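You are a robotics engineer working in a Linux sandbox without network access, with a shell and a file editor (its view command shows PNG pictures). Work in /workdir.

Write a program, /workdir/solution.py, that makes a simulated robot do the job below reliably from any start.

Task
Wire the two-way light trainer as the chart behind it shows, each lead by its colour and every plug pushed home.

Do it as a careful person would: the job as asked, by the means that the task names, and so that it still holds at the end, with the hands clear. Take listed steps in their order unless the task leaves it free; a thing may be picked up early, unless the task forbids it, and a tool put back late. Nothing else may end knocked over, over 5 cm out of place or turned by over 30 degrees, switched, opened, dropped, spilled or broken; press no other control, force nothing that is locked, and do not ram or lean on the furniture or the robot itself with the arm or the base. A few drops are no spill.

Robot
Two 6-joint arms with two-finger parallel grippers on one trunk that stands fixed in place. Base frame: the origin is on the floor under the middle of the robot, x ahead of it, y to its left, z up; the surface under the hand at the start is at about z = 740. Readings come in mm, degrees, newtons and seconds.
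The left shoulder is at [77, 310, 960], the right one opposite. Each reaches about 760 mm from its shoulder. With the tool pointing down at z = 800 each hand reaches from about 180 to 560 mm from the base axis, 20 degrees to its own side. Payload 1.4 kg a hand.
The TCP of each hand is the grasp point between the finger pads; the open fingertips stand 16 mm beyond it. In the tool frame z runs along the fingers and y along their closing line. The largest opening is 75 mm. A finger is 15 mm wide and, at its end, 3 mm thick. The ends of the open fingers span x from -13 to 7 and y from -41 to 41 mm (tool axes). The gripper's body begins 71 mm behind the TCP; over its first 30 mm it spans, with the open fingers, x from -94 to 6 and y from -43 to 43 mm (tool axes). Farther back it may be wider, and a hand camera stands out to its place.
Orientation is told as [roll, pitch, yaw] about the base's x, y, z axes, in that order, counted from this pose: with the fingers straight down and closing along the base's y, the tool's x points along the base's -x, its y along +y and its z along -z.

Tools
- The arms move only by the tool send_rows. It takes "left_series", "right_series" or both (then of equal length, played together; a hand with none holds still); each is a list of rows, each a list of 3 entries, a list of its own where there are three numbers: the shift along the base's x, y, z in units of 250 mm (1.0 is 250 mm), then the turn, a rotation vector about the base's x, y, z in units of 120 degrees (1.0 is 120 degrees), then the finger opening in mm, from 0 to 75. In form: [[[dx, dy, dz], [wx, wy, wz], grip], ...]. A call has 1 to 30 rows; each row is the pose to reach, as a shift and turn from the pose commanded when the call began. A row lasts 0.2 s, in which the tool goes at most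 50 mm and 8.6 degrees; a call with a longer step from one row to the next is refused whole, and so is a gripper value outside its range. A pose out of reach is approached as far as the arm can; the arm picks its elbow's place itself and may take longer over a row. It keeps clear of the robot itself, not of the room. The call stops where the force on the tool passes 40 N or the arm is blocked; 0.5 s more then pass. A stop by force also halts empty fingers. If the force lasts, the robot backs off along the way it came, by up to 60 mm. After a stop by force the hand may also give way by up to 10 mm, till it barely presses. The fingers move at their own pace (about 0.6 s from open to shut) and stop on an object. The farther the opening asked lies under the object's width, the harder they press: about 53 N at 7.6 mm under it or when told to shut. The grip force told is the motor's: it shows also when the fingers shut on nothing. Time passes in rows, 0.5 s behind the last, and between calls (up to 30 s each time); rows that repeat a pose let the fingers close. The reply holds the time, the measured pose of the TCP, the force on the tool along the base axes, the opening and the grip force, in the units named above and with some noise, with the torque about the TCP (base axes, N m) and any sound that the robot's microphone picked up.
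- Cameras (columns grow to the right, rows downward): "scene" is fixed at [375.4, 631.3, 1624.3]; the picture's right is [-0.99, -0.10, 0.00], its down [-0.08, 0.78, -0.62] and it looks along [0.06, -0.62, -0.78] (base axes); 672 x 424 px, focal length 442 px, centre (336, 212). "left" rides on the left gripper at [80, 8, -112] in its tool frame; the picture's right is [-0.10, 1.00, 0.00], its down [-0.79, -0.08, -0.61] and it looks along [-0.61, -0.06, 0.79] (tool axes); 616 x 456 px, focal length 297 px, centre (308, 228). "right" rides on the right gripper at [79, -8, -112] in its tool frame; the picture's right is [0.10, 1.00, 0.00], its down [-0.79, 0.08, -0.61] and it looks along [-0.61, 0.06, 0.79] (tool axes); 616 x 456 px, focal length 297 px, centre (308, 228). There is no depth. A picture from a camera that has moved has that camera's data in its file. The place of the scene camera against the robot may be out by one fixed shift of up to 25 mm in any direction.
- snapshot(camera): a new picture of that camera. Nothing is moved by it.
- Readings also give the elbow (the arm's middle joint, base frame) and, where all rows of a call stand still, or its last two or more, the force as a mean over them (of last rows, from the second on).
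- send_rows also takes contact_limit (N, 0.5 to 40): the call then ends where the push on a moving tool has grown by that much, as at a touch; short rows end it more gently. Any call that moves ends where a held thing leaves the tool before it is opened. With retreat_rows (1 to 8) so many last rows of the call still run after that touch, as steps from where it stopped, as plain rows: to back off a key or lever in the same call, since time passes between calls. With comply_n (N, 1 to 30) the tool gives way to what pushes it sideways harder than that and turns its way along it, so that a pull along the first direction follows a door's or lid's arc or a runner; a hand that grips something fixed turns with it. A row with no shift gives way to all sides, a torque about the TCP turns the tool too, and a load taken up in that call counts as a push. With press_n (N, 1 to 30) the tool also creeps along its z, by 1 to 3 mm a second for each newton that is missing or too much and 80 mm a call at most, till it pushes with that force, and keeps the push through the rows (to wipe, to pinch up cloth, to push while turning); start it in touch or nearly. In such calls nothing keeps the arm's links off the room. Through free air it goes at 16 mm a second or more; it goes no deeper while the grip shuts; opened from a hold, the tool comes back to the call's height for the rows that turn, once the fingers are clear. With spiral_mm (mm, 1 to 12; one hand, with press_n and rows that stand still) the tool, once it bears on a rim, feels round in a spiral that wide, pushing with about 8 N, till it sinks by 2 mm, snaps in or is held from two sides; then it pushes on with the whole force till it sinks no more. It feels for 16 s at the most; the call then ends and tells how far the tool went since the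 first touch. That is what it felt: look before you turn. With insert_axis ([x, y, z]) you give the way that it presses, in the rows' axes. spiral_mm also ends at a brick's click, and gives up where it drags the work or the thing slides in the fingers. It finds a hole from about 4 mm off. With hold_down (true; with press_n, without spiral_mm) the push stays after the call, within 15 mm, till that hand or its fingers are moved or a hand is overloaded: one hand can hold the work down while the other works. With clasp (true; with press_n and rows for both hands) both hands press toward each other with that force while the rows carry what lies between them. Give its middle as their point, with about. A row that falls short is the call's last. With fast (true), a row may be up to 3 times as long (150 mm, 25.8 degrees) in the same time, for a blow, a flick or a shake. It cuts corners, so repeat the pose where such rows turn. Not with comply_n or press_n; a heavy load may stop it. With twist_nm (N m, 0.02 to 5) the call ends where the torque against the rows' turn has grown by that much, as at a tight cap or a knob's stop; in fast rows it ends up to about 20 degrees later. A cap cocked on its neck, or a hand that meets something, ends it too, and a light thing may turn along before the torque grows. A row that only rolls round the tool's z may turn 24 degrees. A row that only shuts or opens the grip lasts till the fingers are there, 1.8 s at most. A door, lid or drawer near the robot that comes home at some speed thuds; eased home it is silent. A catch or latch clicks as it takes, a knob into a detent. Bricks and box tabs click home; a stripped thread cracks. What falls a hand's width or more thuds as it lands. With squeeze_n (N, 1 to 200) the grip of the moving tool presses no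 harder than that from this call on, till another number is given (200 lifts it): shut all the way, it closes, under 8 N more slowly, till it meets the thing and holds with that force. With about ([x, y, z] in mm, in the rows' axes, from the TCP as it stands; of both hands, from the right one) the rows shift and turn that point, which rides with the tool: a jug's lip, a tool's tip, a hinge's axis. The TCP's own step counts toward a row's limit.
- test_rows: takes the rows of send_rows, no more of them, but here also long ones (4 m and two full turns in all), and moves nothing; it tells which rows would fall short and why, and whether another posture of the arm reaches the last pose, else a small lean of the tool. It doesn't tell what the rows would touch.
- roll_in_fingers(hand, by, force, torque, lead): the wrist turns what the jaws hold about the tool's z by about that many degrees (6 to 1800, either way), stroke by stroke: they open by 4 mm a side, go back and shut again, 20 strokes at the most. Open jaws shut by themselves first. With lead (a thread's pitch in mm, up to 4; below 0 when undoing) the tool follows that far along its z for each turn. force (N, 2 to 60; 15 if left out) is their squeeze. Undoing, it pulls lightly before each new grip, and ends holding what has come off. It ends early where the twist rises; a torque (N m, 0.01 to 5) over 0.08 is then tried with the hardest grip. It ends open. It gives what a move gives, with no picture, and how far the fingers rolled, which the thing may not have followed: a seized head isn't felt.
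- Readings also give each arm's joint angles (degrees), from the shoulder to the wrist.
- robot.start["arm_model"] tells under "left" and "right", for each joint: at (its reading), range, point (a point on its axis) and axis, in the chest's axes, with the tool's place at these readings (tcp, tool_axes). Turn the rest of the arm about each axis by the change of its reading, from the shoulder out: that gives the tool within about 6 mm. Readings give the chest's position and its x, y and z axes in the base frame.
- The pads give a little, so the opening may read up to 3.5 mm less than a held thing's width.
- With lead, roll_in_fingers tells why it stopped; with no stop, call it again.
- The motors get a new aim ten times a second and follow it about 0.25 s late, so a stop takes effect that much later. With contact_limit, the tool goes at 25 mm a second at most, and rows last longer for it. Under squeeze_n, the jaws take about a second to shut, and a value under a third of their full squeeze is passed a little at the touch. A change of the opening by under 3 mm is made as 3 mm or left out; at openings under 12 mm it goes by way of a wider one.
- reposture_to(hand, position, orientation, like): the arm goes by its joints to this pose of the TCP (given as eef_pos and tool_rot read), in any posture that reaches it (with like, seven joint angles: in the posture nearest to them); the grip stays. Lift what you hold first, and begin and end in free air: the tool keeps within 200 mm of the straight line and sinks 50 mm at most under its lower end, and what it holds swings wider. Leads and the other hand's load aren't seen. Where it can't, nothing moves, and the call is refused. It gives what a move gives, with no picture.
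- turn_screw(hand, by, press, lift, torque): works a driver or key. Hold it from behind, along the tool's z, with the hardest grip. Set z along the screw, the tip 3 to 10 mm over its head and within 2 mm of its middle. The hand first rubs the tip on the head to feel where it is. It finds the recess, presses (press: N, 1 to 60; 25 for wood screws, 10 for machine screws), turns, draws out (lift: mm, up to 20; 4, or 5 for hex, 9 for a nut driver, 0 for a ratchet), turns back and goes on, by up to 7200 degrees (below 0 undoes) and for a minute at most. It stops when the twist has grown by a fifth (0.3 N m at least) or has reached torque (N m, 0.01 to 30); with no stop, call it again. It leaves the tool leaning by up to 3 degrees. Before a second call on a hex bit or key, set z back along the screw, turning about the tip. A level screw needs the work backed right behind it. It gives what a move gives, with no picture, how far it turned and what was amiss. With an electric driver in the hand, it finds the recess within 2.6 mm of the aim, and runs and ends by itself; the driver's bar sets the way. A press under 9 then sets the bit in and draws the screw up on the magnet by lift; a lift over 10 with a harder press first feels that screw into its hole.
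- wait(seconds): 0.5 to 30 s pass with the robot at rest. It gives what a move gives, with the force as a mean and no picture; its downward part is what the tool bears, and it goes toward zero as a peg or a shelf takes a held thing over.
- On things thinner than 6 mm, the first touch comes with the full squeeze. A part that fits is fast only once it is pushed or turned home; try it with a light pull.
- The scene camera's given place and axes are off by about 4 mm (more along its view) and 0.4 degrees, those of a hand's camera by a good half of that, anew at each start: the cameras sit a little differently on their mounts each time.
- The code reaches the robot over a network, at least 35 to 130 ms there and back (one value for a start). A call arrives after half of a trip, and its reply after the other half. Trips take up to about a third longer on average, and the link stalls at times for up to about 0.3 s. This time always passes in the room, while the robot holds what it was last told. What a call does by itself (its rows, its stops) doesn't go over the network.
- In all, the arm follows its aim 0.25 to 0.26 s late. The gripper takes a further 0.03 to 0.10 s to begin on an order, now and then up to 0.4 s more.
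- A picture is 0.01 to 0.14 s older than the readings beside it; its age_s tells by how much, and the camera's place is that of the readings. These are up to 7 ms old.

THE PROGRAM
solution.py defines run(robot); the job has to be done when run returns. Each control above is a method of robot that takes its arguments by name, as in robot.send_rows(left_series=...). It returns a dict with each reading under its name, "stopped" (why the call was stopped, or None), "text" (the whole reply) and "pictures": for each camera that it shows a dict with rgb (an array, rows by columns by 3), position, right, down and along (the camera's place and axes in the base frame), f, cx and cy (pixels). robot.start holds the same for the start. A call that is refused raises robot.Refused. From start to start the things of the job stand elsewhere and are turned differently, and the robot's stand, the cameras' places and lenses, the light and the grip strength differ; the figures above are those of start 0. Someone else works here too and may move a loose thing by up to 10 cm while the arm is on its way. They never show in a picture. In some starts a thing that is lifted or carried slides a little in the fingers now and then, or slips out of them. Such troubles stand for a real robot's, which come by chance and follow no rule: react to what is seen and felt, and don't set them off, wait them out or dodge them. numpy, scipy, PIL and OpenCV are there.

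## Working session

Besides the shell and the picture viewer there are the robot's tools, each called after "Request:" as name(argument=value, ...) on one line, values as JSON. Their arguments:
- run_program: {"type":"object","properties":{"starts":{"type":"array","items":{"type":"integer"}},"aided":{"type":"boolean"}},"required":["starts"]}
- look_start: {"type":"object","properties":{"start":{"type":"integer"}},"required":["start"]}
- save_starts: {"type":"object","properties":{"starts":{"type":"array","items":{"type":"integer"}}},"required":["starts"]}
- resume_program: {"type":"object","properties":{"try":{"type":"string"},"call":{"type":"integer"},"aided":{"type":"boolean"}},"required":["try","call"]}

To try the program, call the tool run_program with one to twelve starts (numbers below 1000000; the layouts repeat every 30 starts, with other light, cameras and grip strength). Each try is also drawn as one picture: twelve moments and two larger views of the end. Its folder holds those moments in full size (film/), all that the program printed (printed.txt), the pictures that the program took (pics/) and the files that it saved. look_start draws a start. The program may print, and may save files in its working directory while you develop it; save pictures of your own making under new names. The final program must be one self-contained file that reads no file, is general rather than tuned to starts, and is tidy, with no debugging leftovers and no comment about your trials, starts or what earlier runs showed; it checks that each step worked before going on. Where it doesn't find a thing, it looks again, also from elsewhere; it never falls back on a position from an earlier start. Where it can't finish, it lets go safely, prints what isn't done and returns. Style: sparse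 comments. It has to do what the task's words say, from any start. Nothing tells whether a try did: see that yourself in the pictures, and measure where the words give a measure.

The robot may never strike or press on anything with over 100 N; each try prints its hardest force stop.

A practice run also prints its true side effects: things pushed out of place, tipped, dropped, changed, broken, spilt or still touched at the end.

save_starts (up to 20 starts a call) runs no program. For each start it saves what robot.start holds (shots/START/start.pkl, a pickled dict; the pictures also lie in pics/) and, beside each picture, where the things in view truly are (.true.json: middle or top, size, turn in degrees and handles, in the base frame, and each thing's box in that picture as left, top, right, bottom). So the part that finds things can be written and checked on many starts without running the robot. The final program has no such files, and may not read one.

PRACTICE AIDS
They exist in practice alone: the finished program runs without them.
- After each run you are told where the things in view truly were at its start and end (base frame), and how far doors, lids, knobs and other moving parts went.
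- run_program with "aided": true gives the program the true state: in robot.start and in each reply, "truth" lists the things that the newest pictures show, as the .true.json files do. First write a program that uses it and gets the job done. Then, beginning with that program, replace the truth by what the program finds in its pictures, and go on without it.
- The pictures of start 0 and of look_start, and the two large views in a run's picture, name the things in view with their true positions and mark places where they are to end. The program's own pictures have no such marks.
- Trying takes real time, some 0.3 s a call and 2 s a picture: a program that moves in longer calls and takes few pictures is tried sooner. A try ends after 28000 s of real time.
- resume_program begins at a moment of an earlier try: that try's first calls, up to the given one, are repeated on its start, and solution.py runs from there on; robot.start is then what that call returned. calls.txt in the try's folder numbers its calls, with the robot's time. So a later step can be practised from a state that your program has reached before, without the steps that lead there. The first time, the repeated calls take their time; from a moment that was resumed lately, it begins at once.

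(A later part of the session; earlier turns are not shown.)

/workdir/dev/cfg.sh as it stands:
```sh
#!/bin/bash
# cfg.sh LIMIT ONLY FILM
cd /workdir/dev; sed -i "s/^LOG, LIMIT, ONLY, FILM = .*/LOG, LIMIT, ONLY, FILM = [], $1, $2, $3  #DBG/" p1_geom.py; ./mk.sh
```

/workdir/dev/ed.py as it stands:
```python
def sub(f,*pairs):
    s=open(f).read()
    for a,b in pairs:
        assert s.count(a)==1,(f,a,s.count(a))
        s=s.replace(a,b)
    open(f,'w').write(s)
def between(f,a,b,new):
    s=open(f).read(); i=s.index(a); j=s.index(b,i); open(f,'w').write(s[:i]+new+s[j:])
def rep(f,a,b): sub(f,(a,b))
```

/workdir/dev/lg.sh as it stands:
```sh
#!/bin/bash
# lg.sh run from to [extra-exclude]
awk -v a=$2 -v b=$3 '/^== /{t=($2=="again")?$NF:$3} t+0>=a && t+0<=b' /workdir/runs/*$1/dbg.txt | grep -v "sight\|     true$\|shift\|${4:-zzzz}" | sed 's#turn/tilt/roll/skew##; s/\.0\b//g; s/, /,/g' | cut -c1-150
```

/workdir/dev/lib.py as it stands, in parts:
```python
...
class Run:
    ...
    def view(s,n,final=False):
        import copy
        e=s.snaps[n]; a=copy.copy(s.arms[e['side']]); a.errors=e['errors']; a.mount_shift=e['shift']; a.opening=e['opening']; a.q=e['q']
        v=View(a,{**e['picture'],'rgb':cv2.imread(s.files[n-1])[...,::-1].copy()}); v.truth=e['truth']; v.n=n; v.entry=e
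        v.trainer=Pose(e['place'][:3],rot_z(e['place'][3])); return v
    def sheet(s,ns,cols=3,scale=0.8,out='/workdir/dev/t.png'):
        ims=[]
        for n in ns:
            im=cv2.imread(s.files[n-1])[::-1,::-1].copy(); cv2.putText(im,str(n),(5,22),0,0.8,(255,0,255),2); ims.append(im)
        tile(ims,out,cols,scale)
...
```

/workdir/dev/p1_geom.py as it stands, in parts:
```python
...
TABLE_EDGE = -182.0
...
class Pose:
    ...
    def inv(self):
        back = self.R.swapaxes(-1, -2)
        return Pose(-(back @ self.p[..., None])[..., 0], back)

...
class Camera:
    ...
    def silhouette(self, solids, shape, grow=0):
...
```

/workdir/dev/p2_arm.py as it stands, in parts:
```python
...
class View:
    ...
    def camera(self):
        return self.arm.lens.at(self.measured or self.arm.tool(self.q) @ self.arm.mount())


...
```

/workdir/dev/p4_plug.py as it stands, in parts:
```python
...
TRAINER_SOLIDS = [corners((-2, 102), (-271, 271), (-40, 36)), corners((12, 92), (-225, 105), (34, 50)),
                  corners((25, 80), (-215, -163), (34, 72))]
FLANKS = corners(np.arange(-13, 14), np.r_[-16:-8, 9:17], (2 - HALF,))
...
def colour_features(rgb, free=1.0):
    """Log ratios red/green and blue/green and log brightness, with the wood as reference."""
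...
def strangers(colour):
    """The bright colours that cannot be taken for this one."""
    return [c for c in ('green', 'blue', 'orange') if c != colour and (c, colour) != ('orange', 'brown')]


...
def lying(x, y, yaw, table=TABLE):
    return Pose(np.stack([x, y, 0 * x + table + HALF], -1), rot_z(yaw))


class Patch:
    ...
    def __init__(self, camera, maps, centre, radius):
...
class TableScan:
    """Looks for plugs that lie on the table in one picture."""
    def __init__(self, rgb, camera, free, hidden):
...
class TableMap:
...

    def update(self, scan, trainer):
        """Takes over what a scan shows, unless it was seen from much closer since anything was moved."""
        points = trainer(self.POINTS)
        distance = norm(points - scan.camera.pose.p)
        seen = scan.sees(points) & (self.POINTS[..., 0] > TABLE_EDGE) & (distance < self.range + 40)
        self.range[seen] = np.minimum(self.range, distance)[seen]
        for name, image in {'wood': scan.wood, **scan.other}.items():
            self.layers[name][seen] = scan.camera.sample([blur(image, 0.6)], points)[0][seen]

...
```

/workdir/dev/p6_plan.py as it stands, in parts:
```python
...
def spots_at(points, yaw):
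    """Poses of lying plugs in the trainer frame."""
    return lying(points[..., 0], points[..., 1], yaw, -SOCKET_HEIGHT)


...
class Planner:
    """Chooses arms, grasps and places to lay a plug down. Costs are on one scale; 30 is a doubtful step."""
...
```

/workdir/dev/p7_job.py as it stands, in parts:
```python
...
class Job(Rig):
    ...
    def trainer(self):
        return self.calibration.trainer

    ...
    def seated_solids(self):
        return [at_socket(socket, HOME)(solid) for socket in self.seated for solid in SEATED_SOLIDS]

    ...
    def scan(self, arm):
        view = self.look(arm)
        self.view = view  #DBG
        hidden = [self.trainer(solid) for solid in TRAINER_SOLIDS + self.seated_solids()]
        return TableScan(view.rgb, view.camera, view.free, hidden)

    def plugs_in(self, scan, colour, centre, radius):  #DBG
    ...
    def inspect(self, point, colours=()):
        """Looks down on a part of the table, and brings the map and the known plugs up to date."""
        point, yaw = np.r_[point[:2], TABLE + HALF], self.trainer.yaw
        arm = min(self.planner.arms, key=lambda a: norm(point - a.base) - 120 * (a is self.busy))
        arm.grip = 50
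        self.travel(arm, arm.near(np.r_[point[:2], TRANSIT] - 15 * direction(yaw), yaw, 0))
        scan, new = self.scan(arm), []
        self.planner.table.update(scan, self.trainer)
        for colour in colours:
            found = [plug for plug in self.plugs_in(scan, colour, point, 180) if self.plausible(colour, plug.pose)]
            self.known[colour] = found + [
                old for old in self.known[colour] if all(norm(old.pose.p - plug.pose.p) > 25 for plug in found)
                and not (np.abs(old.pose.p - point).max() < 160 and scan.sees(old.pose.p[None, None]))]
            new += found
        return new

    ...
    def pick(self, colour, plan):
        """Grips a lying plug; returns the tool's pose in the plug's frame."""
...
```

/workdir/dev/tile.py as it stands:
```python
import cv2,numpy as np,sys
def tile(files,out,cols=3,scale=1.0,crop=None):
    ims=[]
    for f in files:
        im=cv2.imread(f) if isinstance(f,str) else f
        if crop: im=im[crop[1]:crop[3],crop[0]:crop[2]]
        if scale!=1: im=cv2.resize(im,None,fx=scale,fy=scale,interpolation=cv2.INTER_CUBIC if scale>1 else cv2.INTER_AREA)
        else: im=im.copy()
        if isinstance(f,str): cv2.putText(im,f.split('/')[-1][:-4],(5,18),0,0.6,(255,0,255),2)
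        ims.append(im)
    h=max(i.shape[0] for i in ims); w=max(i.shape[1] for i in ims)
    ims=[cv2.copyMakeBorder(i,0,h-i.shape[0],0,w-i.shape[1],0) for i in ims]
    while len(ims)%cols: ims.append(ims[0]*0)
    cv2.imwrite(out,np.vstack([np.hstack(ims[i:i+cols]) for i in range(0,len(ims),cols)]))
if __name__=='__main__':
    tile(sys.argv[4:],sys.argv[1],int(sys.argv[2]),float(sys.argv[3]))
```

Request:
run_program(starts=[135,136,140,141,143,144,145,146,147,179,209,158], aided=true)

```text
start 135: the program ran to its end; ended at 1526 s after 945 calls; force stops 0; side effects: none; picture: runs/040_start135/film.png
truly, at the start (base frame, mm): brown patch lead middle [614.0, 423.0, 744.0]; brown plug middle [684.0, 344.0, 746.0], turned -151.0 degrees; brown plug middle [644.0, 322.0, 746.0], turned -152.0 degrees; black patch lead middle [618.0, -432.0, 743.0]; black plug middle [574.0, -336.0, 746.0], turned 12.0 degrees; black plug middle [619.0, -327.0, 746.0], turned 12.0 degrees; grey patch lead middle [514.0, 359.0, 743.0]; grey plug middle [509.0, 254.0, 746.0], turned 162.0 degrees; grey plug middle [464.0, 265.0, 746.0], turned 166.0 degrees; orange patch lead middle [538.0, -489.0, 743.0]; orange plug middle [487.0, -396.0, 746.0], turned 16.0 degrees; orange plug middle [531.0, -383.0, 746.0], turned 16.0 degrees; blue patch lead middle [419.0, -331.0, 742.0]; blue plug middle [417.0, -176.0, 746.0], turned -8.0 degrees; blue plug middle [462.0, -182.0, 746.0], turned -8.0 degrees; green patch lead middle [519.0, 328.0, 743.0]
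truly, at the end (base frame, mm): brown patch lead middle [415.0, 97.0, 777.0]; brown plug middle [513.0, 79.0, 780.0], turned -99.0 degrees; brown plug middle [513.0, 133.0, 780.0], turned -90.0 degrees; black patch lead middle [418.0, 3.0, 768.0]; black plug middle [512.0, -47.0, 780.0], turned -90.0 degrees; black plug middle [513.0, 43.0, 780.0], turned -104.0 degrees; grey patch lead middle [417.0, -47.0, 762.0]; grey plug middle [513.0, 7.0, 780.0], turned -90.0 degrees; grey plug middle [513.0, -83.0, 780.0], turned -90.0 degrees; orange patch lead middle [416.0, -150.0, 767.0]; orange plug middle [513.0, -173.0, 780.0], turned -45.0 degrees; orange plug middle [513.0, -119.0, 780.0], turned -90.0 degrees; blue patch lead middle [414.0, -26.0, 756.0]; blue plug middle [513.0, 169.0, 780.0], turned -90.0 degrees; blue plug middle [513.0, -209.0, 780.0], turned -90.0 degrees; green patch lead middle [422.0, -24.0, 760.0]
All plugs are home.

start 136: the program ran to its end; ended at 1011 s after 594 calls; force stops 0; side effects: none; picture: runs/040_start136/film.png
truly, at the start (base frame, mm): brown patch lead middle [517.0, 364.0, 743.0]; brown plug middle [565.0, 270.0, 746.0], turned -166.0 degrees; black patch lead middle [553.0, -526.0, 743.0]; black plug middle [569.0, -422.0, 746.0], turned -21.0 degrees; black plug middle [611.0, -438.0, 746.0], turned -21.0 degrees; grey patch lead middle [408.0, 299.0, 743.0]; grey plug middle [405.0, 193.0, 746.0], turned 166.0 degrees; grey plug middle [361.0, 205.0, 746.0], turned 166.0 degrees; orange patch lead middle [460.0, -500.0, 743.0]; orange plug middle [412.0, -406.0, 746.0], turned 15.0 degrees; orange plug middle [456.0, -395.0, 746.0], turned 15.0 degrees; blue patch lead middle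 [380.0, -362.0, 742.0]; blue plug middle [384.0, -208.0, 746.0], turned -10.0 degrees; blue plug middle [429.0, -216.0, 746.0], turned -10.0 degrees; green patch lead middle [320.0, 172.0, 741.0]; green plug middle [428.0, 42.0, 746.0], turned -148.0 degrees
truly, at the end (base frame, mm): brown patch lead middle [363.0, 56.0, 762.0]; brown plug middle [463.0, 83.0, 780.0], turned -90.0 degrees; brown plug middle [463.0, 29.0, 780.0], turned -90.0 degrees; black patch lead middle [363.0, -52.0, 762.0]; black plug middle [463.0, -7.0, 780.0], turned -90.0 degrees; black plug middle [463.0, -97.0, 780.0], turned -90.0 degrees; grey patch lead middle [368.0, -91.0, 767.0]; grey plug middle [463.0, -133.0, 780.0], turned 158.0 degrees; grey plug middle [463.0, -43.0, 780.0], turned -90.0 degrees; orange patch lead middle [364.0, -190.0, 759.0]; orange plug middle [463.0, -169.0, 780.0], turned -90.0 degrees; orange plug middle [463.0, -223.0, 780.0], turned -90.0 degrees; blue patch lead middle [358.0, -81.0, 757.0]; blue plug middle [463.0, 119.0, 780.0], turned -90.0 degrees; blue plug middle [463.0, -259.0, 780.0], turned -90.0 degrees; green patch lead middle [357.0, -69.0, 755.0]
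All plugs are home.

start 140: the program ran to its end; ended at 1092 s after 678 calls; force stops 0; side effects: none; picture: runs/040_start140/film.png
truly, at the start (base frame, mm): brown patch lead middle [582.0, 314.0, 743.0]; black patch lead middle [573.0, -537.0, 743.0]; black plug middle [572.0, -431.0, 746.0], turned -12.0 degrees; black plug middle [617.0, -441.0, 746.0], turned -12.0 degrees; grey patch lead middle [375.0, 250.0, 743.0]; grey plug middle [401.0, 147.0, 746.0], turned -178.0 degrees; grey plug middle [355.0, 146.0, 746.0], turned -178.0 degrees; orange patch lead middle [433.0, -538.0, 743.0]; orange plug middle [436.0, -433.0, 746.0], turned -14.0 degrees; orange plug middle [480.0, -444.0, 746.0], turned -14.0 degrees; blue patch lead middle [393.0, -360.0, 742.0]; blue plug middle [388.0, -205.0, 746.0], turned -6.0 degrees; blue plug middle [433.0, -210.0, 746.0], turned -6.0 degrees; green patch lead middle [381.0, 151.0, 743.0]; green plug middle [436.0, -8.0, 746.0], turned -168.0 degrees; green plug middle [391.0, -17.0, 746.0], turned -168.0 degrees
truly, at the end (base frame, mm): brown patch lead middle [362.0, 5.0, 765.0]; brown plug middle [463.0, 33.0, 780.0], turned -90.0 degrees; brown plug middle [463.0, -21.0, 780.0], turned -90.0 degrees; black patch lead middle [369.0, -101.0, 773.0]; black plug middle [463.0, -147.0, 780.0], turned -90.0 degrees; black plug middle [463.0, -57.0, 780.0], turned -59.0 degrees; grey patch lead middle [364.0, -135.0, 765.0]; grey plug middle [463.0, -93.0, 780.0], turned -90.0 degrees; grey plug middle [463.0, -183.0, 780.0], turned -90.0 degrees; orange patch lead middle [366.0, -250.0, 766.0]; orange plug middle [463.0, -273.0, 780.0], turned -79.0 degrees; orange plug middle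 [463.0, -219.0, 780.0], turned -90.0 degrees; blue patch lead middle [356.0, -121.0, 757.0]; blue plug middle [463.0, 69.0, 780.0], turned -90.0 degrees; blue plug middle [463.0, -309.0, 780.0], turned -90.0 degrees; green patch lead middle [352.0, -120.0, 754.0]
All plugs are home.

start 141: the program ran to its end; ended at 893 s after 548 calls; force stops 1, the hardest at 40 N; side effects: none; picture: runs/040_start141/film.png
truly, at the start (base frame, mm): brown patch lead middle [491.0, 463.0, 743.0]; brown plug middle [557.0, 380.0, 746.0], turned -157.0 degrees; brown plug middle [514.0, 360.0, 746.0], turned -153.0 degrees; black patch lead middle [553.0, -420.0, 743.0]; black plug middle [516.0, -321.0, 746.0], turned 7.0 degrees; black plug middle [562.0, -315.0, 746.0], turned 7.0 degrees; grey patch lead middle [453.0, 490.0, 744.0]; grey plug middle [459.0, 386.0, 746.0], turned 167.0 degrees; grey plug middle [412.0, 391.0, 746.0], turned 169.0 degrees; orange patch lead middle [432.0, -369.0, 743.0]; orange plug middle [411.0, -266.0, 746.0], turned -1.0 degrees; orange plug middle [457.0, -267.0, 746.0], turned -1.0 degrees; blue patch lead middle [391.0, -173.0, 742.0]; blue plug middle [354.0, -40.0, 746.0], turned 31.0 degrees; blue plug middle [393.0, -16.0, 746.0], turned 31.0 degrees; green patch lead middle [387.0, 222.0, 742.0]
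truly, at the end (base frame, mm): brown patch lead middle [363.0, 156.0, 761.0]; brown plug middle [463.0, 183.0, 780.0], turned -90.0 degrees; brown plug middle [463.0, 129.0, 780.0], turned -90.0 degrees; black patch lead middle [369.0, 53.0, 767.0]; black plug middle [463.0, 3.0, 780.0], turned -90.0 degrees; black plug middle [463.0, 93.0, 780.0], turned -57.0 degrees; grey patch lead middle [363.0, 8.0, 773.0]; grey plug middle [463.0, -33.0, 780.0], turned 90.0 degrees; grey plug middle [463.0, 57.0, 780.0], turned -90.0 degrees; orange patch lead middle [372.0, -66.0, 765.0]; orange plug middle [463.0, -69.0, 780.0], turned -90.0 degrees; orange plug middle [463.0, -123.0, 780.0], turned -90.0 degrees; blue patch lead middle [362.0, 32.0, 756.0]; blue plug middle [463.0, 219.0, 780.0], turned -90.0 degrees; blue plug middle [463.0, -159.0, 780.0], turned -90.0 degrees; green patch lead middle [363.0, 30.0, 756.0]
All plugs are home.

start 143: the program ran to its end; ended at 954 s after 594 calls; force stops 0; side effects: none; picture: runs/040_start143/film.png
truly, at the start (base frame, mm): brown patch lead middle [533.0, 374.0, 743.0]; brown plug middle [557.0, 271.0, 746.0], turned -180.0 degrees; brown plug middle [511.0, 270.0, 746.0], turned -180.0 degrees; black patch lead middle [590.0, -499.0, 743.0]; black plug middle [609.0, -395.0, 746.0], turned -23.0 degrees; black plug middle [651.0, -413.0, 746.0], turned -23.0 degrees; grey patch lead middle [447.0, 295.0, 743.0]; grey plug middle [451.0, 190.0, 746.0], turned 169.0 degrees; grey plug middle [406.0, 198.0, 746.0], turned 169.0 degrees; orange patch lead middle [491.0, -477.0, 743.0]; orange plug middle [457.0, -377.0, 746.0], turned 7.0 degrees; orange plug middle [503.0, -372.0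, 746.0], turned 7.0 degrees; blue patch lead middle [385.0, -456.0, 742.0]; blue plug middle [406.0, -302.0, 746.0], turned -16.0 degrees; blue plug middle [450.0, -315.0, 746.0], turned -16.0 degrees; green patch lead middle [311.0, 190.0, 741.0]
truly, at the end (base frame, mm): brown patch lead middle [363.0, 55.0, 762.0]; brown plug middle [463.0, 83.0, 780.0], turned -90.0 degrees; brown plug middle [463.0, 29.0, 780.0], turned -90.0 degrees; black patch lead middle [366.0, -69.0, 765.0]; black plug middle [463.0, -7.0, 780.0], turned -90.0 degrees; black plug middle [463.0, -97.0, 780.0], turned -90.0 degrees; grey patch lead middle [366.0, -89.0, 768.0]; grey plug middle [463.0, -133.0, 780.0], turned 115.0 degrees; grey plug middle [463.0, -43.0, 780.0], turned -90.0 degrees; orange patch lead middle [366.0, -199.0, 766.0]; orange plug middle [463.0, -223.0, 780.0], turned 168.0 degrees; orange plug middle [463.0, -169.0, 780.0], turned -90.0 degrees; blue patch lead middle [356.0, -69.0, 756.0]; blue plug middle [463.0, 119.0, 780.0], turned -90.0 degrees; blue plug middle [463.0, -259.0, 780.0], turned -90.0 degrees; green patch lead middle [357.0, -69.0, 755.0]
All plugs are home.

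start 144: the program ran to its end; ended at 1031 s after 613 calls; force stops 0; side effects: none; picture: runs/040_start144/film.png
truly, at the start (base frame, mm): brown patch lead middle [607.0, 471.0, 743.0]; brown plug middle [634.0, 369.0, 746.0], turned -178.0 degrees; brown plug middle [588.0, 367.0, 746.0], turned -178.0 degrees; black patch lead middle [534.0, -421.0, 743.0]; black plug middle [508.0, -319.0, 746.0], turned 1.0 degrees; black plug middle [554.0, -318.0, 746.0], turned 1.0 degrees; grey patch lead middle [527.0, 454.0, 743.0]; grey plug middle [520.0, 348.0, 746.0], turned 164.0 degrees; grey plug middle [476.0, 361.0, 746.0], turned 164.0 degrees; orange patch lead middle [460.0, -304.0, 743.0]; orange plug middle [411.0, -220.0, 746.0], turned 26.0 degrees; orange plug middle [421.0, -206.0, 746.0], turned 37.0 degrees; blue patch lead middle [362.0, -161.0, 742.0]; blue plug middle [339.0, -8.0, 746.0], turned 0.0 degrees; blue plug middle [385.0, -8.0, 746.0], turned 0.0 degrees; green patch lead middle [390.0, 369.0, 742.0]
truly, at the end (base frame, mm): brown patch lead middle [363.0, 156.0, 762.0]; brown plug middle [463.0, 183.0, 780.0], turned -90.0 degrees; brown plug middle [463.0, 129.0, 780.0], turned -90.0 degrees; black patch lead middle [368.0, 44.0, 769.0]; black plug middle [463.0, 3.0, 780.0], turned 25.0 degrees; black plug middle [463.0, 93.0, 780.0], turned -90.0 degrees; grey patch lead middle [368.0, 10.0, 769.0]; grey plug middle [463.0, -33.0, 780.0], turned 30.0 degrees; grey plug middle [463.0, 57.0, 780.0], turned -91.0 degrees; orange patch lead middle [365.0, -84.0, 761.0]; orange plug middle [463.0, -69.0, 780.0], turned -90.0 degrees; orange plug middle [463.0, -123.0, 780.0], turned -90.0 degrees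; blue patch lead middle [372.0, 30.0, 758.0]; blue plug middle [463.0, -159.0, 780.0], turned -90.0 degrees; green patch lead middle [360.0, 34.0, 754.0]; green plug middle [463.0, -195.0, 780.0], turned -90.0 degrees
All plugs are home.

start 145: the program ran to its end; ended at 1040 s after 657 calls; force stops 1, the hardest at 41 N; side effects: none; picture: runs/040_start145/film.png
truly, at the start (base frame, mm): brown patch lead middle [569.0, 538.0, 743.0]; brown plug middle [563.0, 432.0, 746.0], turned 164.0 degrees; brown plug middle [519.0, 445.0, 746.0], turned 164.0 degrees; black patch lead middle [707.0, -227.0, 743.0]; black plug middle [647.0, -140.0, 746.0], turned 22.0 degrees; black plug middle [690.0, -123.0, 746.0], turned 22.0 degrees; grey patch lead middle [397.0, 546.0, 743.0]; grey plug middle [453.0, 456.0, 746.0], turned -161.0 degrees; grey plug middle [409.0, 441.0, 746.0], turned -161.0 degrees; orange patch lead middle [516.0, -274.0, 743.0]; orange plug middle [489.0, -172.0, 746.0], turned 2.0 degrees; orange plug middle [535.0, -170.0, 746.0], turned 2.0 degrees; blue patch lead middle [338.0, -95.0, 742.0]; blue plug middle [349.0, 59.0, 746.0], turned -13.0 degrees; blue plug middle [394.0, 49.0, 746.0], turned -13.0 degrees; green patch lead middle [430.0, 343.0, 744.0]
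truly, at the end (base frame, mm): brown patch lead middle [363.0, 256.0, 762.0]; brown plug middle [463.0, 283.0, 780.0], turned -90.0 degrees; brown plug middle [463.0, 229.0, 780.0], turned -90.0 degrees; black patch lead middle [371.0, 147.0, 774.0]; black plug middle [463.0, 103.0, 780.0], turned -90.0 degrees; black plug middle [463.0, 193.0, 780.0], turned -90.0 degrees; grey patch lead middle [370.0, 118.0, 765.0]; grey plug middle [463.0, 67.0, 780.0], turned -90.0 degrees; grey plug middle [463.0, 157.0, 780.0], turned -32.0 degrees; orange patch lead middle [363.0, 5.0, 762.0]; orange plug middle [463.0, 31.0, 780.0], turned -90.0 degrees; orange plug middle [463.0, -23.0, 780.0], turned -89.0 degrees; blue patch lead middle [356.0, 130.0, 756.0]; blue plug middle [463.0, 319.0, 780.0], turned -90.0 degrees; blue plug middle [463.0, -59.0, 780.0], turned -90.0 degrees; green patch lead middle [352.0, 124.0, 756.0]
All plugs are home.

start 146: the program ran to its end; ended at 1023 s after 641 calls; force stops 0; side effects: none; picture: runs/040_start146/film.png
truly, at the start (base frame, mm): brown patch lead middle [576.0, 328.0, 744.0]; brown plug middle [629.0, 233.0, 746.0], turned -162.0 degrees; brown plug middle [587.0, 227.0, 746.0], turned -159.0 degrees; black patch lead middle [574.0, -563.0, 743.0]; black plug middle [603.0, -461.0, 746.0], turned -29.0 degrees; black plug middle [644.0, -483.0, 746.0], turned -29.0 degrees; grey patch lead middle [527.0, 284.0, 744.0]; grey plug middle [519.0, 179.0, 746.0], turned 162.0 degrees; grey plug middle [475.0, 193.0, 746.0], turned 162.0 degrees; orange patch lead middle [504.0, -441.0, 743.0]; orange plug middle [462.0, -347.0, 746.0], turned 17.0 degrees; orange plug middle [506.0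, -334.0, 746.0], turned 17.0 degrees; blue patch lead middle [450.0, -361.0, 742.0]; blue plug middle [431.0, -208.0, 746.0], turned -2.0 degrees; blue plug middle [477.0, -209.0, 746.0], turned -2.0 degrees; green patch lead middle [401.0, 254.0, 742.0]
truly, at the end (base frame, mm): brown patch lead middle [413.0, 8.0, 770.0]; brown plug middle [513.0, -21.0, 780.0], turned -90.0 degrees; brown plug middle [513.0, 33.0, 780.0], turned 90.0 degrees; black patch lead middle [414.0, -102.0, 761.0]; black plug middle [513.0, -57.0, 780.0], turned -90.0 degrees; black plug middle [513.0, -147.0, 780.0], turned -90.0 degrees; grey patch lead middle [425.0, -151.0, 766.0]; grey plug middle [513.0, -183.0, 780.0], turned -90.0 degrees; grey plug middle [513.0, -93.0, 780.0], turned -90.0 degrees; orange patch lead middle [414.0, -248.0, 763.0]; orange plug middle [513.0, -273.0, 780.0], turned -90.0 degrees; orange plug middle [513.0, -219.0, 780.0], turned 90.0 degrees; blue patch lead middle [405.0, -120.0, 756.0]; blue plug middle [513.0, 69.0, 780.0], turned -90.0 degrees; blue plug middle [513.0, -309.0, 780.0], turned -90.0 degrees; green patch lead middle [408.0, -116.0, 755.0]
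All plugs are home.

start 147: the program ran to its end; ended at 979 s after 630 calls; force stops 0; side effects: none; picture: runs/040_start147/film.png
truly, at the start (base frame, mm): brown patch lead middle [677.0, 391.0, 743.0]; brown plug middle [704.0, 288.0, 746.0], turned -178.0 degrees; brown plug middle [658.0, 287.0, 746.0], turned -178.0 degrees; black patch lead middle [707.0, -405.0, 743.0]; black plug middle [644.0, -320.0, 746.0], turned 24.0 degrees; black plug middle [686.0, -301.0, 746.0], turned 24.0 degrees; grey patch lead middle [428.0, 378.0, 743.0]; grey plug middle [465.0, 279.0, 746.0], turned -147.0 degrees; orange patch lead middle [543.0, -451.0, 743.0]; orange plug middle [467.0, -380.0, 746.0], turned 34.0 degrees; orange plug middle [505.0, -353.0, 746.0], turned 35.0 degrees; blue patch lead middle [392.0, -253.0, 742.0]; blue plug middle [388.0, -98.0, 746.0], turned -7.0 degrees; blue plug middle [434.0, -103.0, 746.0], turned -7.0 degrees; green patch lead middle [396.0, 220.0, 742.0]; green plug middle [417.0, 51.0, 746.0], turned 180.0 degrees
truly, at the end (base frame, mm): brown patch lead middle [413.0, 106.0, 761.0]; brown plug middle [513.0, 133.0, 780.0], turned -90.0 degrees; brown plug middle [513.0, 79.0, 780.0], turned -90.0 degrees; black patch lead middle [413.0, 3.0, 771.0]; black plug middle [513.0, -47.0, 780.0], turned -90.0 degrees; black plug middle [513.0, 43.0, 780.0], turned 90.0 degrees; grey patch lead middle [414.0, -37.0, 761.0]; grey plug middle [513.0, 7.0, 780.0], turned -90.0 degrees; grey plug middle [513.0, -83.0, 780.0], turned -90.0 degrees; orange patch lead middle [416.0, -149.0, 767.0]; orange plug middle [513.0, -173.0, 780.0], turned 178.0 degrees; orange plug middle [513.0, -119.0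, 780.0], turned -90.0 degrees; blue patch lead middle [410.0, -24.0, 755.0]; blue plug middle [513.0, 169.0, 780.0], turned -90.0 degrees; blue plug middle [513.0, -209.0, 780.0], turned -90.0 degrees; green patch lead middle [408.0, -22.0, 755.0]
All plugs are home.

start 179: the program ran to its end; ended at 1020 s after 671 calls; force stops 0; side effects: tw green lead a on the floor; tw green lead b on the floor; picture: runs/040_start179/film.png
truly, at the start (base frame, mm): brown patch lead middle [542.0, 493.0, 743.0]; brown plug middle [548.0, 388.0, 746.0], turned 170.0 degrees; brown plug middle [502.0, 396.0, 746.0], turned 170.0 degrees; black patch lead middle [526.0, -435.0, 743.0]; black plug middle [525.0, -329.0, 746.0], turned -13.0 degrees; black plug middle [570.0, -339.0, 746.0], turned -13.0 degrees; grey patch lead middle [334.0, 388.0, 744.0]; grey plug middle [363.0, 281.0, 746.0], turned -178.0 degrees; grey plug middle [294.0, 290.0, 746.0], turned 175.0 degrees; orange patch lead middle [393.0, -324.0, 744.0]; orange plug middle [370.0, -226.0, 746.0], turned -4.0 degrees; orange plug middle [416.0, -218.0, 746.0], turned -2.0 degrees; blue patch lead middle [404.0, -313.0, 742.0]; blue plug middle [382.0, -159.0, 746.0], turned 1.0 degrees; blue plug middle [432.0, -161.0, 746.0], turned -1.0 degrees; green patch lead middle [310.0, 264.0, 742.0]
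truly, at the end (base frame, mm): brown patch lead middle [367.0, 159.0, 764.0]; brown plug middle [463.0, 129.0, 780.0], turned -90.0 degrees; brown plug middle [463.0, 183.0, 780.0], turned -59.0 degrees; black patch lead middle [372.0, 48.0, 764.0]; black plug middle [463.0, 3.0, 780.0], turned -90.0 degrees; black plug middle [463.0, 93.0, 780.0], turned -90.0 degrees; grey patch lead middle [364.0, 12.0, 760.0]; grey plug middle [463.0, 57.0, 780.0], turned -90.0 degrees; grey plug middle [463.0, -33.0, 780.0], turned -90.0 degrees; orange patch lead middle [364.0, -96.0, 760.0]; orange plug middle [463.0, -69.0, 780.0], turned -90.0 degrees; orange plug middle [463.0, -123.0, 780.0], turned -90.0 degrees; blue patch lead middle [356.0, 25.0, 762.0]; blue plug middle [463.0, 219.0, 780.0], turned -90.0 degrees; blue plug middle [463.0, -159.0, 780.0], turned -90.0 degrees; wing nut middle [500.0, 575.0, 749.0], turned -82.0 degrees
Not done: green to socket 1, green to socket 12

start 209: the program ran to its end; ended at 1285 s after 828 calls; force stops 1, the hardest at 69 N; side effects: tw green lead a on the floor; tw green lead b on the floor; picture: runs/040_start209/film.png
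truly, at the start (base frame, mm): brown patch lead middle [542.0, 493.0, 743.0]; brown plug middle [548.0, 388.0, 746.0], turned 170.0 degrees; brown plug middle [502.0, 396.0, 746.0], turned 170.0 degrees; black patch lead middle [526.0, -435.0, 743.0]; black plug middle [525.0, -329.0, 746.0], turned -13.0 degrees; black plug middle [570.0, -339.0, 746.0], turned -13.0 degrees; grey patch lead middle [334.0, 388.0, 744.0]; grey plug middle [363.0, 281.0, 746.0], turned -178.0 degrees; grey plug middle [294.0, 290.0, 746.0], turned 175.0 degrees; orange patch lead middle [393.0, -324.0, 744.0]; orange plug middle [370.0, -226.0, 746.0], turned -4.0 degrees; orange plug middle [416.0, -218.0, 746.0], turned -2.0 degrees; blue patch lead middle [404.0, -313.0, 742.0]; blue plug middle [382.0, -159.0, 746.0], turned 1.0 degrees; blue plug middle [432.0, -161.0, 746.0], turned -1.0 degrees; green patch lead middle [310.0, 264.0, 742.0]
truly, at the end (base frame, mm): brown patch lead middle [365.0, 159.0, 769.0]; brown plug middle [463.0, 129.0, 780.0], turned -90.0 degrees; brown plug middle [463.0, 183.0, 780.0], turned -178.0 degrees; black patch lead middle [368.0, 51.0, 769.0]; black plug middle [463.0, 3.0, 780.0], turned -90.0 degrees; black plug middle [463.0, 93.0, 780.0], turned -174.0 degrees; grey patch lead middle [364.0, 13.0, 760.0]; grey plug middle [463.0, 57.0, 780.0], turned -90.0 degrees; grey plug middle [463.0, -33.0, 780.0], turned -90.0 degrees; orange patch lead middle [388.0, -53.0, 780.0]; orange plug middle [463.0, -69.0, 780.0], turned -90.0 degrees; orange plug middle [463.0, -123.0, 780.0], turned -90.0 degrees; blue patch lead middle [357.0, 36.0, 764.0]; blue plug middle [463.0, 219.0, 780.0], turned -91.0 degrees; blue plug middle [463.0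, -159.0, 780.0], turned -90.0 degrees; brown banded coil middle [380.0, 594.0, 766.0], turned -90.0 degrees
Not done: green to socket 1, green to socket 12

start 158: the program ran to its end; ended at 1340 s after 823 calls; force stops 0; side effects: none; picture: runs/040_start158/film.png
truly, at the start (base frame, mm): brown patch lead middle [598.0, 356.0, 743.0]; brown plug middle [563.0, 256.0, 746.0], turned 148.0 degrees; brown plug middle [524.0, 280.0, 746.0], turned 148.0 degrees; black patch lead middle [660.0, -461.0, 743.0]; black plug middle [687.0, -359.0, 746.0], turned -3.0 degrees; grey patch lead middle [358.0, 274.0, 744.0]; grey plug middle [413.0, 186.0, 746.0], turned -165.0 degrees; grey plug middle [368.0, 166.0, 746.0], turned -160.0 degrees; orange patch lead middle [375.0, -406.0, 743.0]; orange plug middle [415.0, -309.0, 746.0], turned -35.0 degrees; orange plug middle [453.0, -335.0, 746.0], turned -35.0 degrees; blue patch lead middle [425.0, -266.0, 745.0]; blue plug middle [377.0, -126.0, 746.0], turned 20.0 degrees; blue plug middle [421.0, -110.0, 746.0], turned 20.0 degrees; green patch lead middle [407.0, 268.0, 742.0]; green plug middle [430.0, 99.0, 746.0], turned -179.0 degrees
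truly, at the end (base frame, mm): brown patch lead middle [363.0, 57.0, 762.0]; brown plug middle [463.0, 83.0, 780.0], turned -90.0 degrees; brown plug middle [463.0, 29.0, 780.0], turned -90.0 degrees; black patch lead middle [368.0, -45.0, 768.0]; black plug middle [463.0, -97.0, 780.0], turned -90.0 degrees; black plug middle [463.0, -7.0, 780.0], turned 78.0 degrees; grey patch lead middle [366.0, -85.0, 764.0]; grey plug middle [463.0, -133.0, 780.0], turned -90.0 degrees; grey plug middle [463.0, -43.0, 780.0], turned 90.0 degrees; orange patch lead middle [372.0, -208.0, 760.0]; orange plug middle [463.0, -223.0, 780.0], turned -90.0 degrees; orange plug middle [463.0, -169.0, 780.0], turned -90.0 degrees; blue patch lead middle [365.0, -80.0, 760.0]; blue plug middle [463.0, 119.0, 780.0], turned -90.0 degrees; blue plug middle [463.0, -259.0, 780.0], turned -90.0 degrees; green patch lead middle [383.0, -71.0, 760.0]
All plugs are home.
```

```bash
cd /workdir/dev && cat > sm.sh <<'EOF'
#!/bin/bash
python3 /workdir/dev/summ.py "$@" | sed 's/\.p[0-9]? again[0-9]*p[0-9]\*/+/g; s/\.p[0-9]\*/*/g'
EOF
chmod +x sm.sh; ./sm.sh 040 135 179 209 158; for s in 179 209; do ./lg.sh 040_start$s 50 200 "crept\|push\|met\|tried\|eased\|hold\|seen\|touch\|scan.*\(blue\|black\|orange\|brown\)" | head -n 22; done; grep -B8 -A4 "69 N" ../runs/040_start209/dbg.txt | cut -c1-200
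```

```text
start135:  |blu 59s10r* |grn 117s0l* |blu 182s1l+ |gry 264s7l* 337s5ltT 369s5rt!NOTTHERE 401t!NOTTHERE 431t!NOTTHERE 458t!NOTTHERE 485t!NOTTHERE 512 again7* 582s5l+ |bro 654s3l!STAND 678s3ltT 706s3r+ 810s2l.* |grn 864t again0* 975t again0* 1087s11r* |bla 1148s6r* 1248s4r!STAND 1272s4lR!HELD 1302s4r+ |ora 1386s8r* 1458s9r* END 1526.0 [] 
start158:  |gry 62s7l* 129s5r* |blu 189s1r* |grn 253s11rtT 276s0l* 328s11rtT 357tT 405s11r* |ora 460s8rt 484s8r* 558s9r..........R!NOPIN 707s9r+ |blu 777t!EMPTY 827s10rR!STRAY 866s10r+ |bla 934s6rt.+ 1086s4rR!STRAY 1122s4l+ |bro 1196s3l* 1278s2l* END 1340.4 [] 
start179:  |gry 56s5l+ 157s7lR!STRAY 194s7l* |grn 242t!LOST |blu 261s10r* |bro 317s3l* 391s2l* |ora 436s9r* 508s8r+ |blu 579s1ltT!CAUGHT 609s1lt 638s1r* |bla 692s6r* 776s4r* |grn 849t!LOST 877t!LOST 905t!LOST 933t!LOST 962t!LOST 989t!LOST END 1020.5 [0, 11] 
start209:  |gry 58s5l* 129s7l* |grn 186t!LOST |blu 206s10r* |ora 264s9r!NOTTHERE 278s9r!NOTTHERE 294s9r!NOTTHERE 310s9rt 335s9r+ 436s8r+ |blu 509s1ltT 536s1rR!CAUGHT 578s1lR!CAUGHT 618s1lR!HELD 653s1l!NOTTHERE 659s1l!NOTTHERE 667 again10* 753s1r+ |bla 834s6r* 921s4l* |bro 968s3l* 1045s2l* |grn 1104t!LOST 1133t!LOST 1163t!LOST 1193t!LOST 1222t!LOST 1252t!LOST END 1285.3 [0, 11] 
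== grey 56.5 []
  scan 17 grey 0.61/0.00@[-108,260,-88] 0.51/0.76@[-176,269,-95] true [-92,252,-90] [-159,263,-97]
 plan grey 5 left 0.4 0.4 0 [-107.6,260.1] -87.5  0 34 0 0 True
  scan 18 grey 0.61/0.07@[-108,262,-89] true [-92,252,-90] [-159,263,-97]
  scan 19 grey 0.54/0.13@[-108,257,-88] true [-91,252,-90] [-159,263,-97]
  grip 11.2
  lifted 20 11.2 stray [2,0,0]
  landing 0.4 [-126,-149] -87.8
  !! 83.5 None thud,thud,thud
== again 5 left 0 46 0 11.5 30 133.4
  !! 147.9 None snap
== grey 156.8 [5]
  scan 24 grey 0.58/0.00@[-110,-155,-57] true [-107,-161,-59]
 plan grey 7 left 0.4 0.4 0 [-110.4,-155.4] -56.7  0 34 0 0 True
  scan 25 grey 0.66/0.00@[-107,-159,-57] true [-107,-161,-59]
  grip 11.2
  lifted 26 11.2 stray [0,0,7]
  setback with plug: another cord is between the fingers
  rest 0.8 [-80,-108,0]
  SETBACK another cord is between the fingers
== grey 193.9 [5]
  scan 27 grey 0.62/0.00@[-79,-102,-32] true [-76,-110,-35]
== grey 58.3 []
  scan 17 grey 0.57/0.00@[-107,259,-88] 0.49/0.78@[-176,269,-96] true [-92,253,-90] [-159,264,-97]
 plan grey 5 left 0.4 0.4 0 [-106.7,259.3] -87.8  0 34 0 0 True
  scan 18 grey 0.60/0.05@[-107,262,-89] true [-92,253,-90] [-159,264,-97]
  grip 10.8
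  lifted 19 10.8 stray [0,0,0]
  landing 0.6 [-126,-149] -87.8
  !! 79 None thud,thud,thud
  !! 119.7 None snap
== grey 129.1 [5]
  scan 21 grey 0.57/0.00@[-118,-181,-66] true [-116,-186,-69]
 plan grey 7 left 0.4 0.4 0 [-118.3,-181.1] -66.5  0 34 0 0 True
  scan 22 grey 0.67/0.00@[-118,-185,-68] true [-116,-186,-69]
  grip 11.2
  lifted 23 10.8 stray [0,0,0]
  !! 176.3 None snap
== green 185.6 [5,7]
  scan 25 green
  scan 26 green
  scan 27 green
  scan 28 green
  scan 29 green
   push 24 [20.9, -1.5, 3.5] F [-22.4, 0.6, 4.4] 0.4 True
   eased [14.6, -0.1, 1.1] F [-0.9, 0.6, 2.6]
== blue 753.2 [5, 7, 8, 9, 10]
  scan 87 blue 0.76/0.05@[-154,22,95] true [-137,27,-179]
 plan blue 1 right 8.4 0.4 0.0 [-154.3, 22.2] 95.0 turn/tilt/roll/skew 0.0 34.0 0.0 0.0 True
  scan 88 blue 0.68/0.12@[-155,32,95] true [-137,27,-179]
    crept 2 [0.3, 0.3, -0.1]
  touch [1.0, 0.6, 3.5] gap 3.5 F [0.2, -4.8, 9.0]
  !! 768.1 stopped in row 1 (right hand): the force on the tool passed its limit at 69 N (the reading None
  grip 11.2
  lifted 89 11.2 stray [0, 0]
   hold [-3.2, -1.5, 0.5] 108
  !! lag [-0.1, 2.5, -4.4, 2.2, 0.9, -0.7] q [55.4, 60.6, 63.8, 17.4, 103.4, 57.7] F [-2.3, -4.4, 0.5]
```

```bash
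cd /workdir/dev && sed -n 98,187p p4_plug.py; cat t_plan3.py | head -n 20
```

```text
class TableScan:
    """Looks for plugs that lie on the table in one picture."""

    def __init__(self, rgb, camera, free, hidden):
        self.camera = camera
        self.free = free * (1 - camera.silhouette(hidden, rgb.shape, 1))
        self.features = colour_features(rgb, self.free)
        self.wood = colour_map(self.features, 'wood')
        self.other = {c: colour_map(self.features, c) for c in CHART}
        # The blurred rim of a blue cord looks grey, and wood in deep shade looks black.
        shade = self.other['black'] * colour_map(self.features, 'shade')
        self.other['black'] -= cv2.morphologyEx(shade, cv2.MORPH_OPEN, np.ones((4, 4), np.uint8)).clip(0, shade)
        self.other['grey'] *= 1 - cv2.dilate(self.other['blue'], np.ones((5, 5), np.uint8))

    def sees(self, points):
        steep = norm(points - self.camera.pose.p) < 2.0 * (self.camera.pose.p[2] - TABLE)
        return steep & (self.camera.sample([self.free], points)[0] > 0.99)

    def candidates(self, colour, centre, radius):
        """Peaks of a bar-shaped filter, turned in steps, over the table seen from above."""
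        axis = np.arange(-radius, radius + 1, 2.0)
        y, x = np.meshgrid(centre[1] + axis, centre[0] + axis)
        points = np.stack([x, y, 0 * x + TABLE + HALF], -1)
        own, wood, free = self.camera.sample([self.other[colour] * self.free, self.wood * self.free, self.free], points)
        own *= np.linalg.norm(points - self.camera.pose.p, axis=-1) < 3.0 * (self.camera.pose.p[2] - TABLE)
        dy, dx = np.meshgrid(np.arange(-24, 25, 2.0), np.arange(-24, 25, 2.0))
        responses = []
        for angle in np.radians(np.arange(0, 180, 15)):
            along = np.abs(dx * np.cos(angle) + dy * np.sin(angle))
            across = np.abs(dy * np.cos(angle) - dx * np.sin(angle))
            core, flank = 1.0 * (along < 15) * (across < 5), 1.0 * (along < 15) * (across > 11) * (across < 17)
            responses.append(cv2.filter2D(own, -1, core / core.sum() - 0.7 * flank / flank.sum()))
        best = np.max(responses, 0) * (blur(wood, 10) > 0.15 * blur(free, 10))
        peaks = np.argwhere((best > 0.42) & (best == cv2.dilate(best, np.ones((5, 5), np.uint8))))
        peaks = sorted(map(tuple, peaks), key=lambda rc: -best[rc])[:6]
        return [np.array([x[rc], y[rc], 15.0 * np.argmax([r[rc] for r in responses])]) for rc in peaks]

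    def fit(self, colour, start):
        """Fits the plug's outline; returns its score and pose."""
        others = np.max([m for c, m in self.other.items() if c != colour], 0) * (1 - self.other[colour])
        patch = Patch(self.camera, [self.other[colour], others, self.free, self.wood], lying(*start).p, 62)
        own, others, free, wood = patch.maps
        gain = (2 * own - 1 + 0.7 * others) * free
        x = climb(lambda x: (gain * patch.draw([PLUG_BODY, PLUG_TAIL], lying(*x))).sum(), start, [2, 2, 8])
        pose = lying(*x)
        body = patch.draw([PLUG_BODY], pose)
        margin = cv2.dilate(body, np.ones((19, 19), np.uint8)) - cv2.dilate(body, np.ones((7, 7), np.uint8))

        def share(image, mask, unseen):
            return ((image * mask * free).sum() + 20 * unseen) / ((mask * free).sum() + 20)

        def outside(solid):
            return patch.draw([solid], pose) * (1 - body)

        cord = max(share(own, outside(np.vstack([ring(-TAIL, 1), ring(-TAIL - 16, 1) + [0, s, -1]])), 0.4)
                   for s in range(-8, 9, 2))
        score = (share(own + 0.5 * others, body, 0) - share(own, margin, 0)
                 + 0.4 * (share(own, outside(PLUG_TAIL), 0.4) + cord - 2)
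                 - 0.3 * share(own, outside(PLUG_PIN * [1, 1.8, 1.8]), 0.4)
                 - 0.3 * share(own, outside(np.vstack([ring(PIN + 3, 1.5), ring(PIN + 12, 1.5)])), 0.2)
                 - ramp(share(wood, margin, 0), 0.25, 0.0) * 0.5
                 - ramp((body * free).sum() / (body.sum() + 1), 0.85, 0.3))
        return score, pose

    def dirt(self, colour, pose):
        """How much lies where the fingers would go; a cord across the plug counts double."""
        free = self.free * (1 - self.camera.silhouette([pose(PLUG_BODY)], self.free.shape, 3))
        wood, own, seen = self.camera.sample([self.wood, self.other[colour], free], pose(FLANKS)[None])
        bright = np.max([self.other[c] for c in strangers(colour)], 0)
        return (((1 - wood + own) * seen).sum() / (seen.sum() + 20)
                + self.camera.sample([bright], pose(PLUG_TOP)[None])[0].mean())

    def plugs(self, colour, centre, radius):
        fits = [self.fit(colour, start + [0, 0, flip])
                for start in self.candidates(colour, centre, radius) for flip in (0, 180)]
        found = []
        for score, pose in sorted(fits, key=lambda f: -f[0]):
            if score > 0.3 and all(norm(pose.p - other.pose.p) > 11 for other in found):
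                found.append(Plug(score, pose, self.dirt(colour, pose)))
        return found

    def cord(self, colour, near):
        """The piece of cord that runs through or close by a pose, or None."""
        shift, turn, _ = corners(np.arange(-12, 12.1, 0.5), np.arange(-30, 31, 10), (0,)).T
        poses = near @ Pose(np.outer(shift, [0, 1, 0]), rot_z(turn))
        core, flanks = [self.camera.sample([self.other[colour] * self.free], poses(corners(np.arange(-9, 10), ys, (2 - HALF,))))[0]
                        for ys in ((-1, 0, 1), (-6, 6))]
        score = core.mean(1) - flanks.mean(1) - np.abs(shift) / 80
        return poses[score.argmax()] if score.max() > 0.3 else None

exec(open('t_plan2.py').read().split('for s in map')[0])
for s,c in ((2,'brown'),(5,'green'),(5,'blue'),(17,'brown'),(25,'green'),(27,'black'),(0,'black'),(1,'black'),(8,'black'),(6,'orange'),(26,'orange'),(13,'black'),(14,'blue')):
    st=pickle.load(open(f'../shots/{s}/start.pkl','rb'))
    J=Dry(Bot(st)); J.calibration.place=np.r_[TR[s][0],TR[s][1]]
    for t in things(s):
        if t['name']!=c+' plug': continue
        yaw=t['yaw']+90; p=np.array(t['centre'])-8*rot_z(yaw)[:,0]; plug=lying(p[0],p[1],yaw)
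        pl=J.planner.pick(plug,CHART[c][0])
        txt=''
        if pl.arm:
            loc=J.trainer.inv()@pl.tool[None]
            txt=f'{pl.arm.side} risk {pl.risk:.0f} t/t/r/s {pl.turn,pl.tilt,pl.roll,pl.skew} lee {pl.arm.leeway(pl.tool):.0f} hard {clearance(loc,J.planner.open_hand,J.planner.solids())} soft {clearance(loc,J.planner.open_hand,SOFT_SOLIDS)}'.replace('np.float64','')
        print(s,c,J.local(plug)[:2].round(),round(wrap(yaw-J.trainer.yaw)),[round(norm((p-a.base)[:2])) for a in J.arms],txt)
```

```bash
cd /workdir/dev && python3 - <<'EOF'
from lib import *
r=Run('040_start179'); v=r.view(17)
class C: pass
c=C(); c.arms=[v.arm]; c.trainer=v.trainer
P=Planner(c,{})
plug=v.trainer@spots_at(np.array([-176.,269]),-95); plug=lying(*plug.p[:2],plug.yaw)
pl=P.pick(plug,5); print(pl.cost,pl.risk,pl.turn,pl.tilt,pl.roll,pl.skew)
r.sheet([17,18,20],3,0.72)
EOF
grep -h "scan 1[0-9] grey [01]" ../runs/0{35_start119,39_start149,40_start179,40_start209}/dbg.txt | sed 's/true.*//' | tr '\n' ';'
```

```text
2.3467847978247125 2.3467847978247125 0.0 25.0 0.0 0.0
  scan 13 grey 0.57/0.00@[-107,260,-88] ;  scan 16 grey 0.58/0.00@[-108,259,-88] ;  scan 12 grey 0.57/0.00@[-107,259,-88] ;  scan 15 grey 0.55/0.00@[-107,259,-87] 0.32/0.01@[-176,268,-97] ;  scan 12 grey 0.60/0.01@[-107,259,-88] ;  scan 15 grey 0.60/0.00@[-108,260,-87] 0.38/0.00@[-177,269,-97] ;  scan 17 grey 0.61/0.00@[-108,260,-88] 0.51/0.76@[-176,269,-95] ;  scan 18 grey 0.61/0.07@[-108,262,-89] ;  scan 19 grey 0.54/0.13@[-108,257,-88] ;  scan 12 grey 0.55/0.00@[-108,260,-88] ;  scan 15 grey 0.56/0.00@[-107,259,-88] ;  scan 17 grey 0.57/0.00@[-107,259,-88] 0.49/0.78@[-176,269,-96] ;  scan 18 grey 0.60/0.05@[-107,262,-89] ;
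```

View /workdir/dev/t.png

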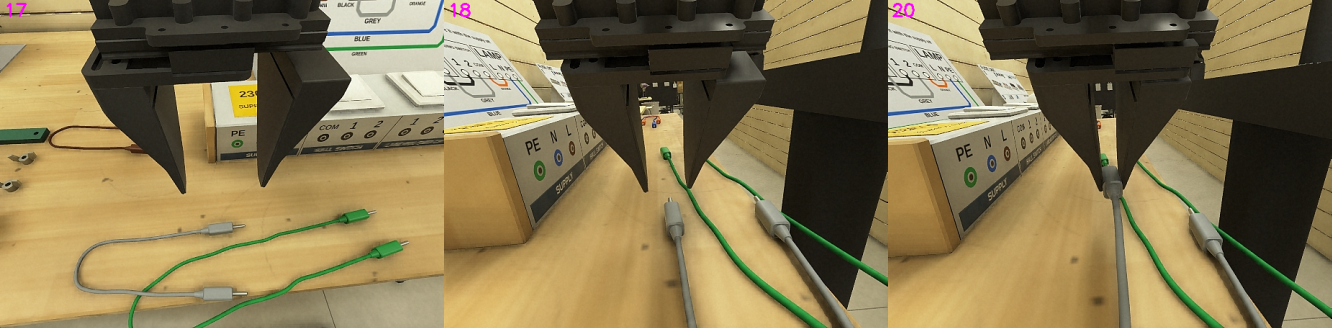

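```bash
cd /workdir/dev && python3 - <<'EOF'
from ed import rep, between
rep('p4_plug.py','''    def __init__(self, rgb, camera, free, hidden):
        self.camera = camera
        self.free = free * (1 - camera.silhouette(hidden, rgb.shape, 1))
        self.features = colour_features(rgb, self.free)
''','''    def __init__(self, view, trainer, solids):
        self.camera, self.trainer = view.camera, trainer
        self.free = view.free * (1 - self.camera.silhouette(map(trainer, solids), view.rgb.shape, 1))
        self.features = colour_features(view.rgb, self.free)
''')
rep('p4_plug.py','''        bright = np.max([self.other[c] for c in strangers(colour)], 0)
''','''        seen *= (self.trainer.inv() @ pose)(FLANKS)[:, 0] > TABLE_EDGE + 4
        bright = np.max([self.other[c] for c in strangers(colour)], 0)
''')
rep('p4_plug.py','''    def update(self, scan, trainer):''','''    def update(self, scan):''')
rep('p4_plug.py','''        points = trainer(self.POINTS)''','''        points = scan.trainer(self.POINTS)''')
rep('p7_job.py','''        hidden = [self.trainer(solid) for solid in TRAINER_SOLIDS + self.seated_solids()]
        return TableScan(view.rgb, view.camera, view.free, hidden)
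''','''        return TableScan(view, self.trainer, TRAINER_SOLIDS + self.seated_solids())
''')
rep('p7_job.py',"self.planner.table.update(scan, self.trainer)","self.planner.table.update(scan)")
EOF
grep -l "TableScan(" t_*.py | tr '\n' ' '; grep -n "TableScan(\|update(" t_map2.py; ./cfg.sh 420 "()" False
```

```text
t_dirt.py t_map2.py t_miss.py 4:    return TableScan(v.rgb,v.camera,v.free,hidden)
10:        v=r.view(n); m.update(scan_of(v),v.trainer)
1980 ../solution.py
```

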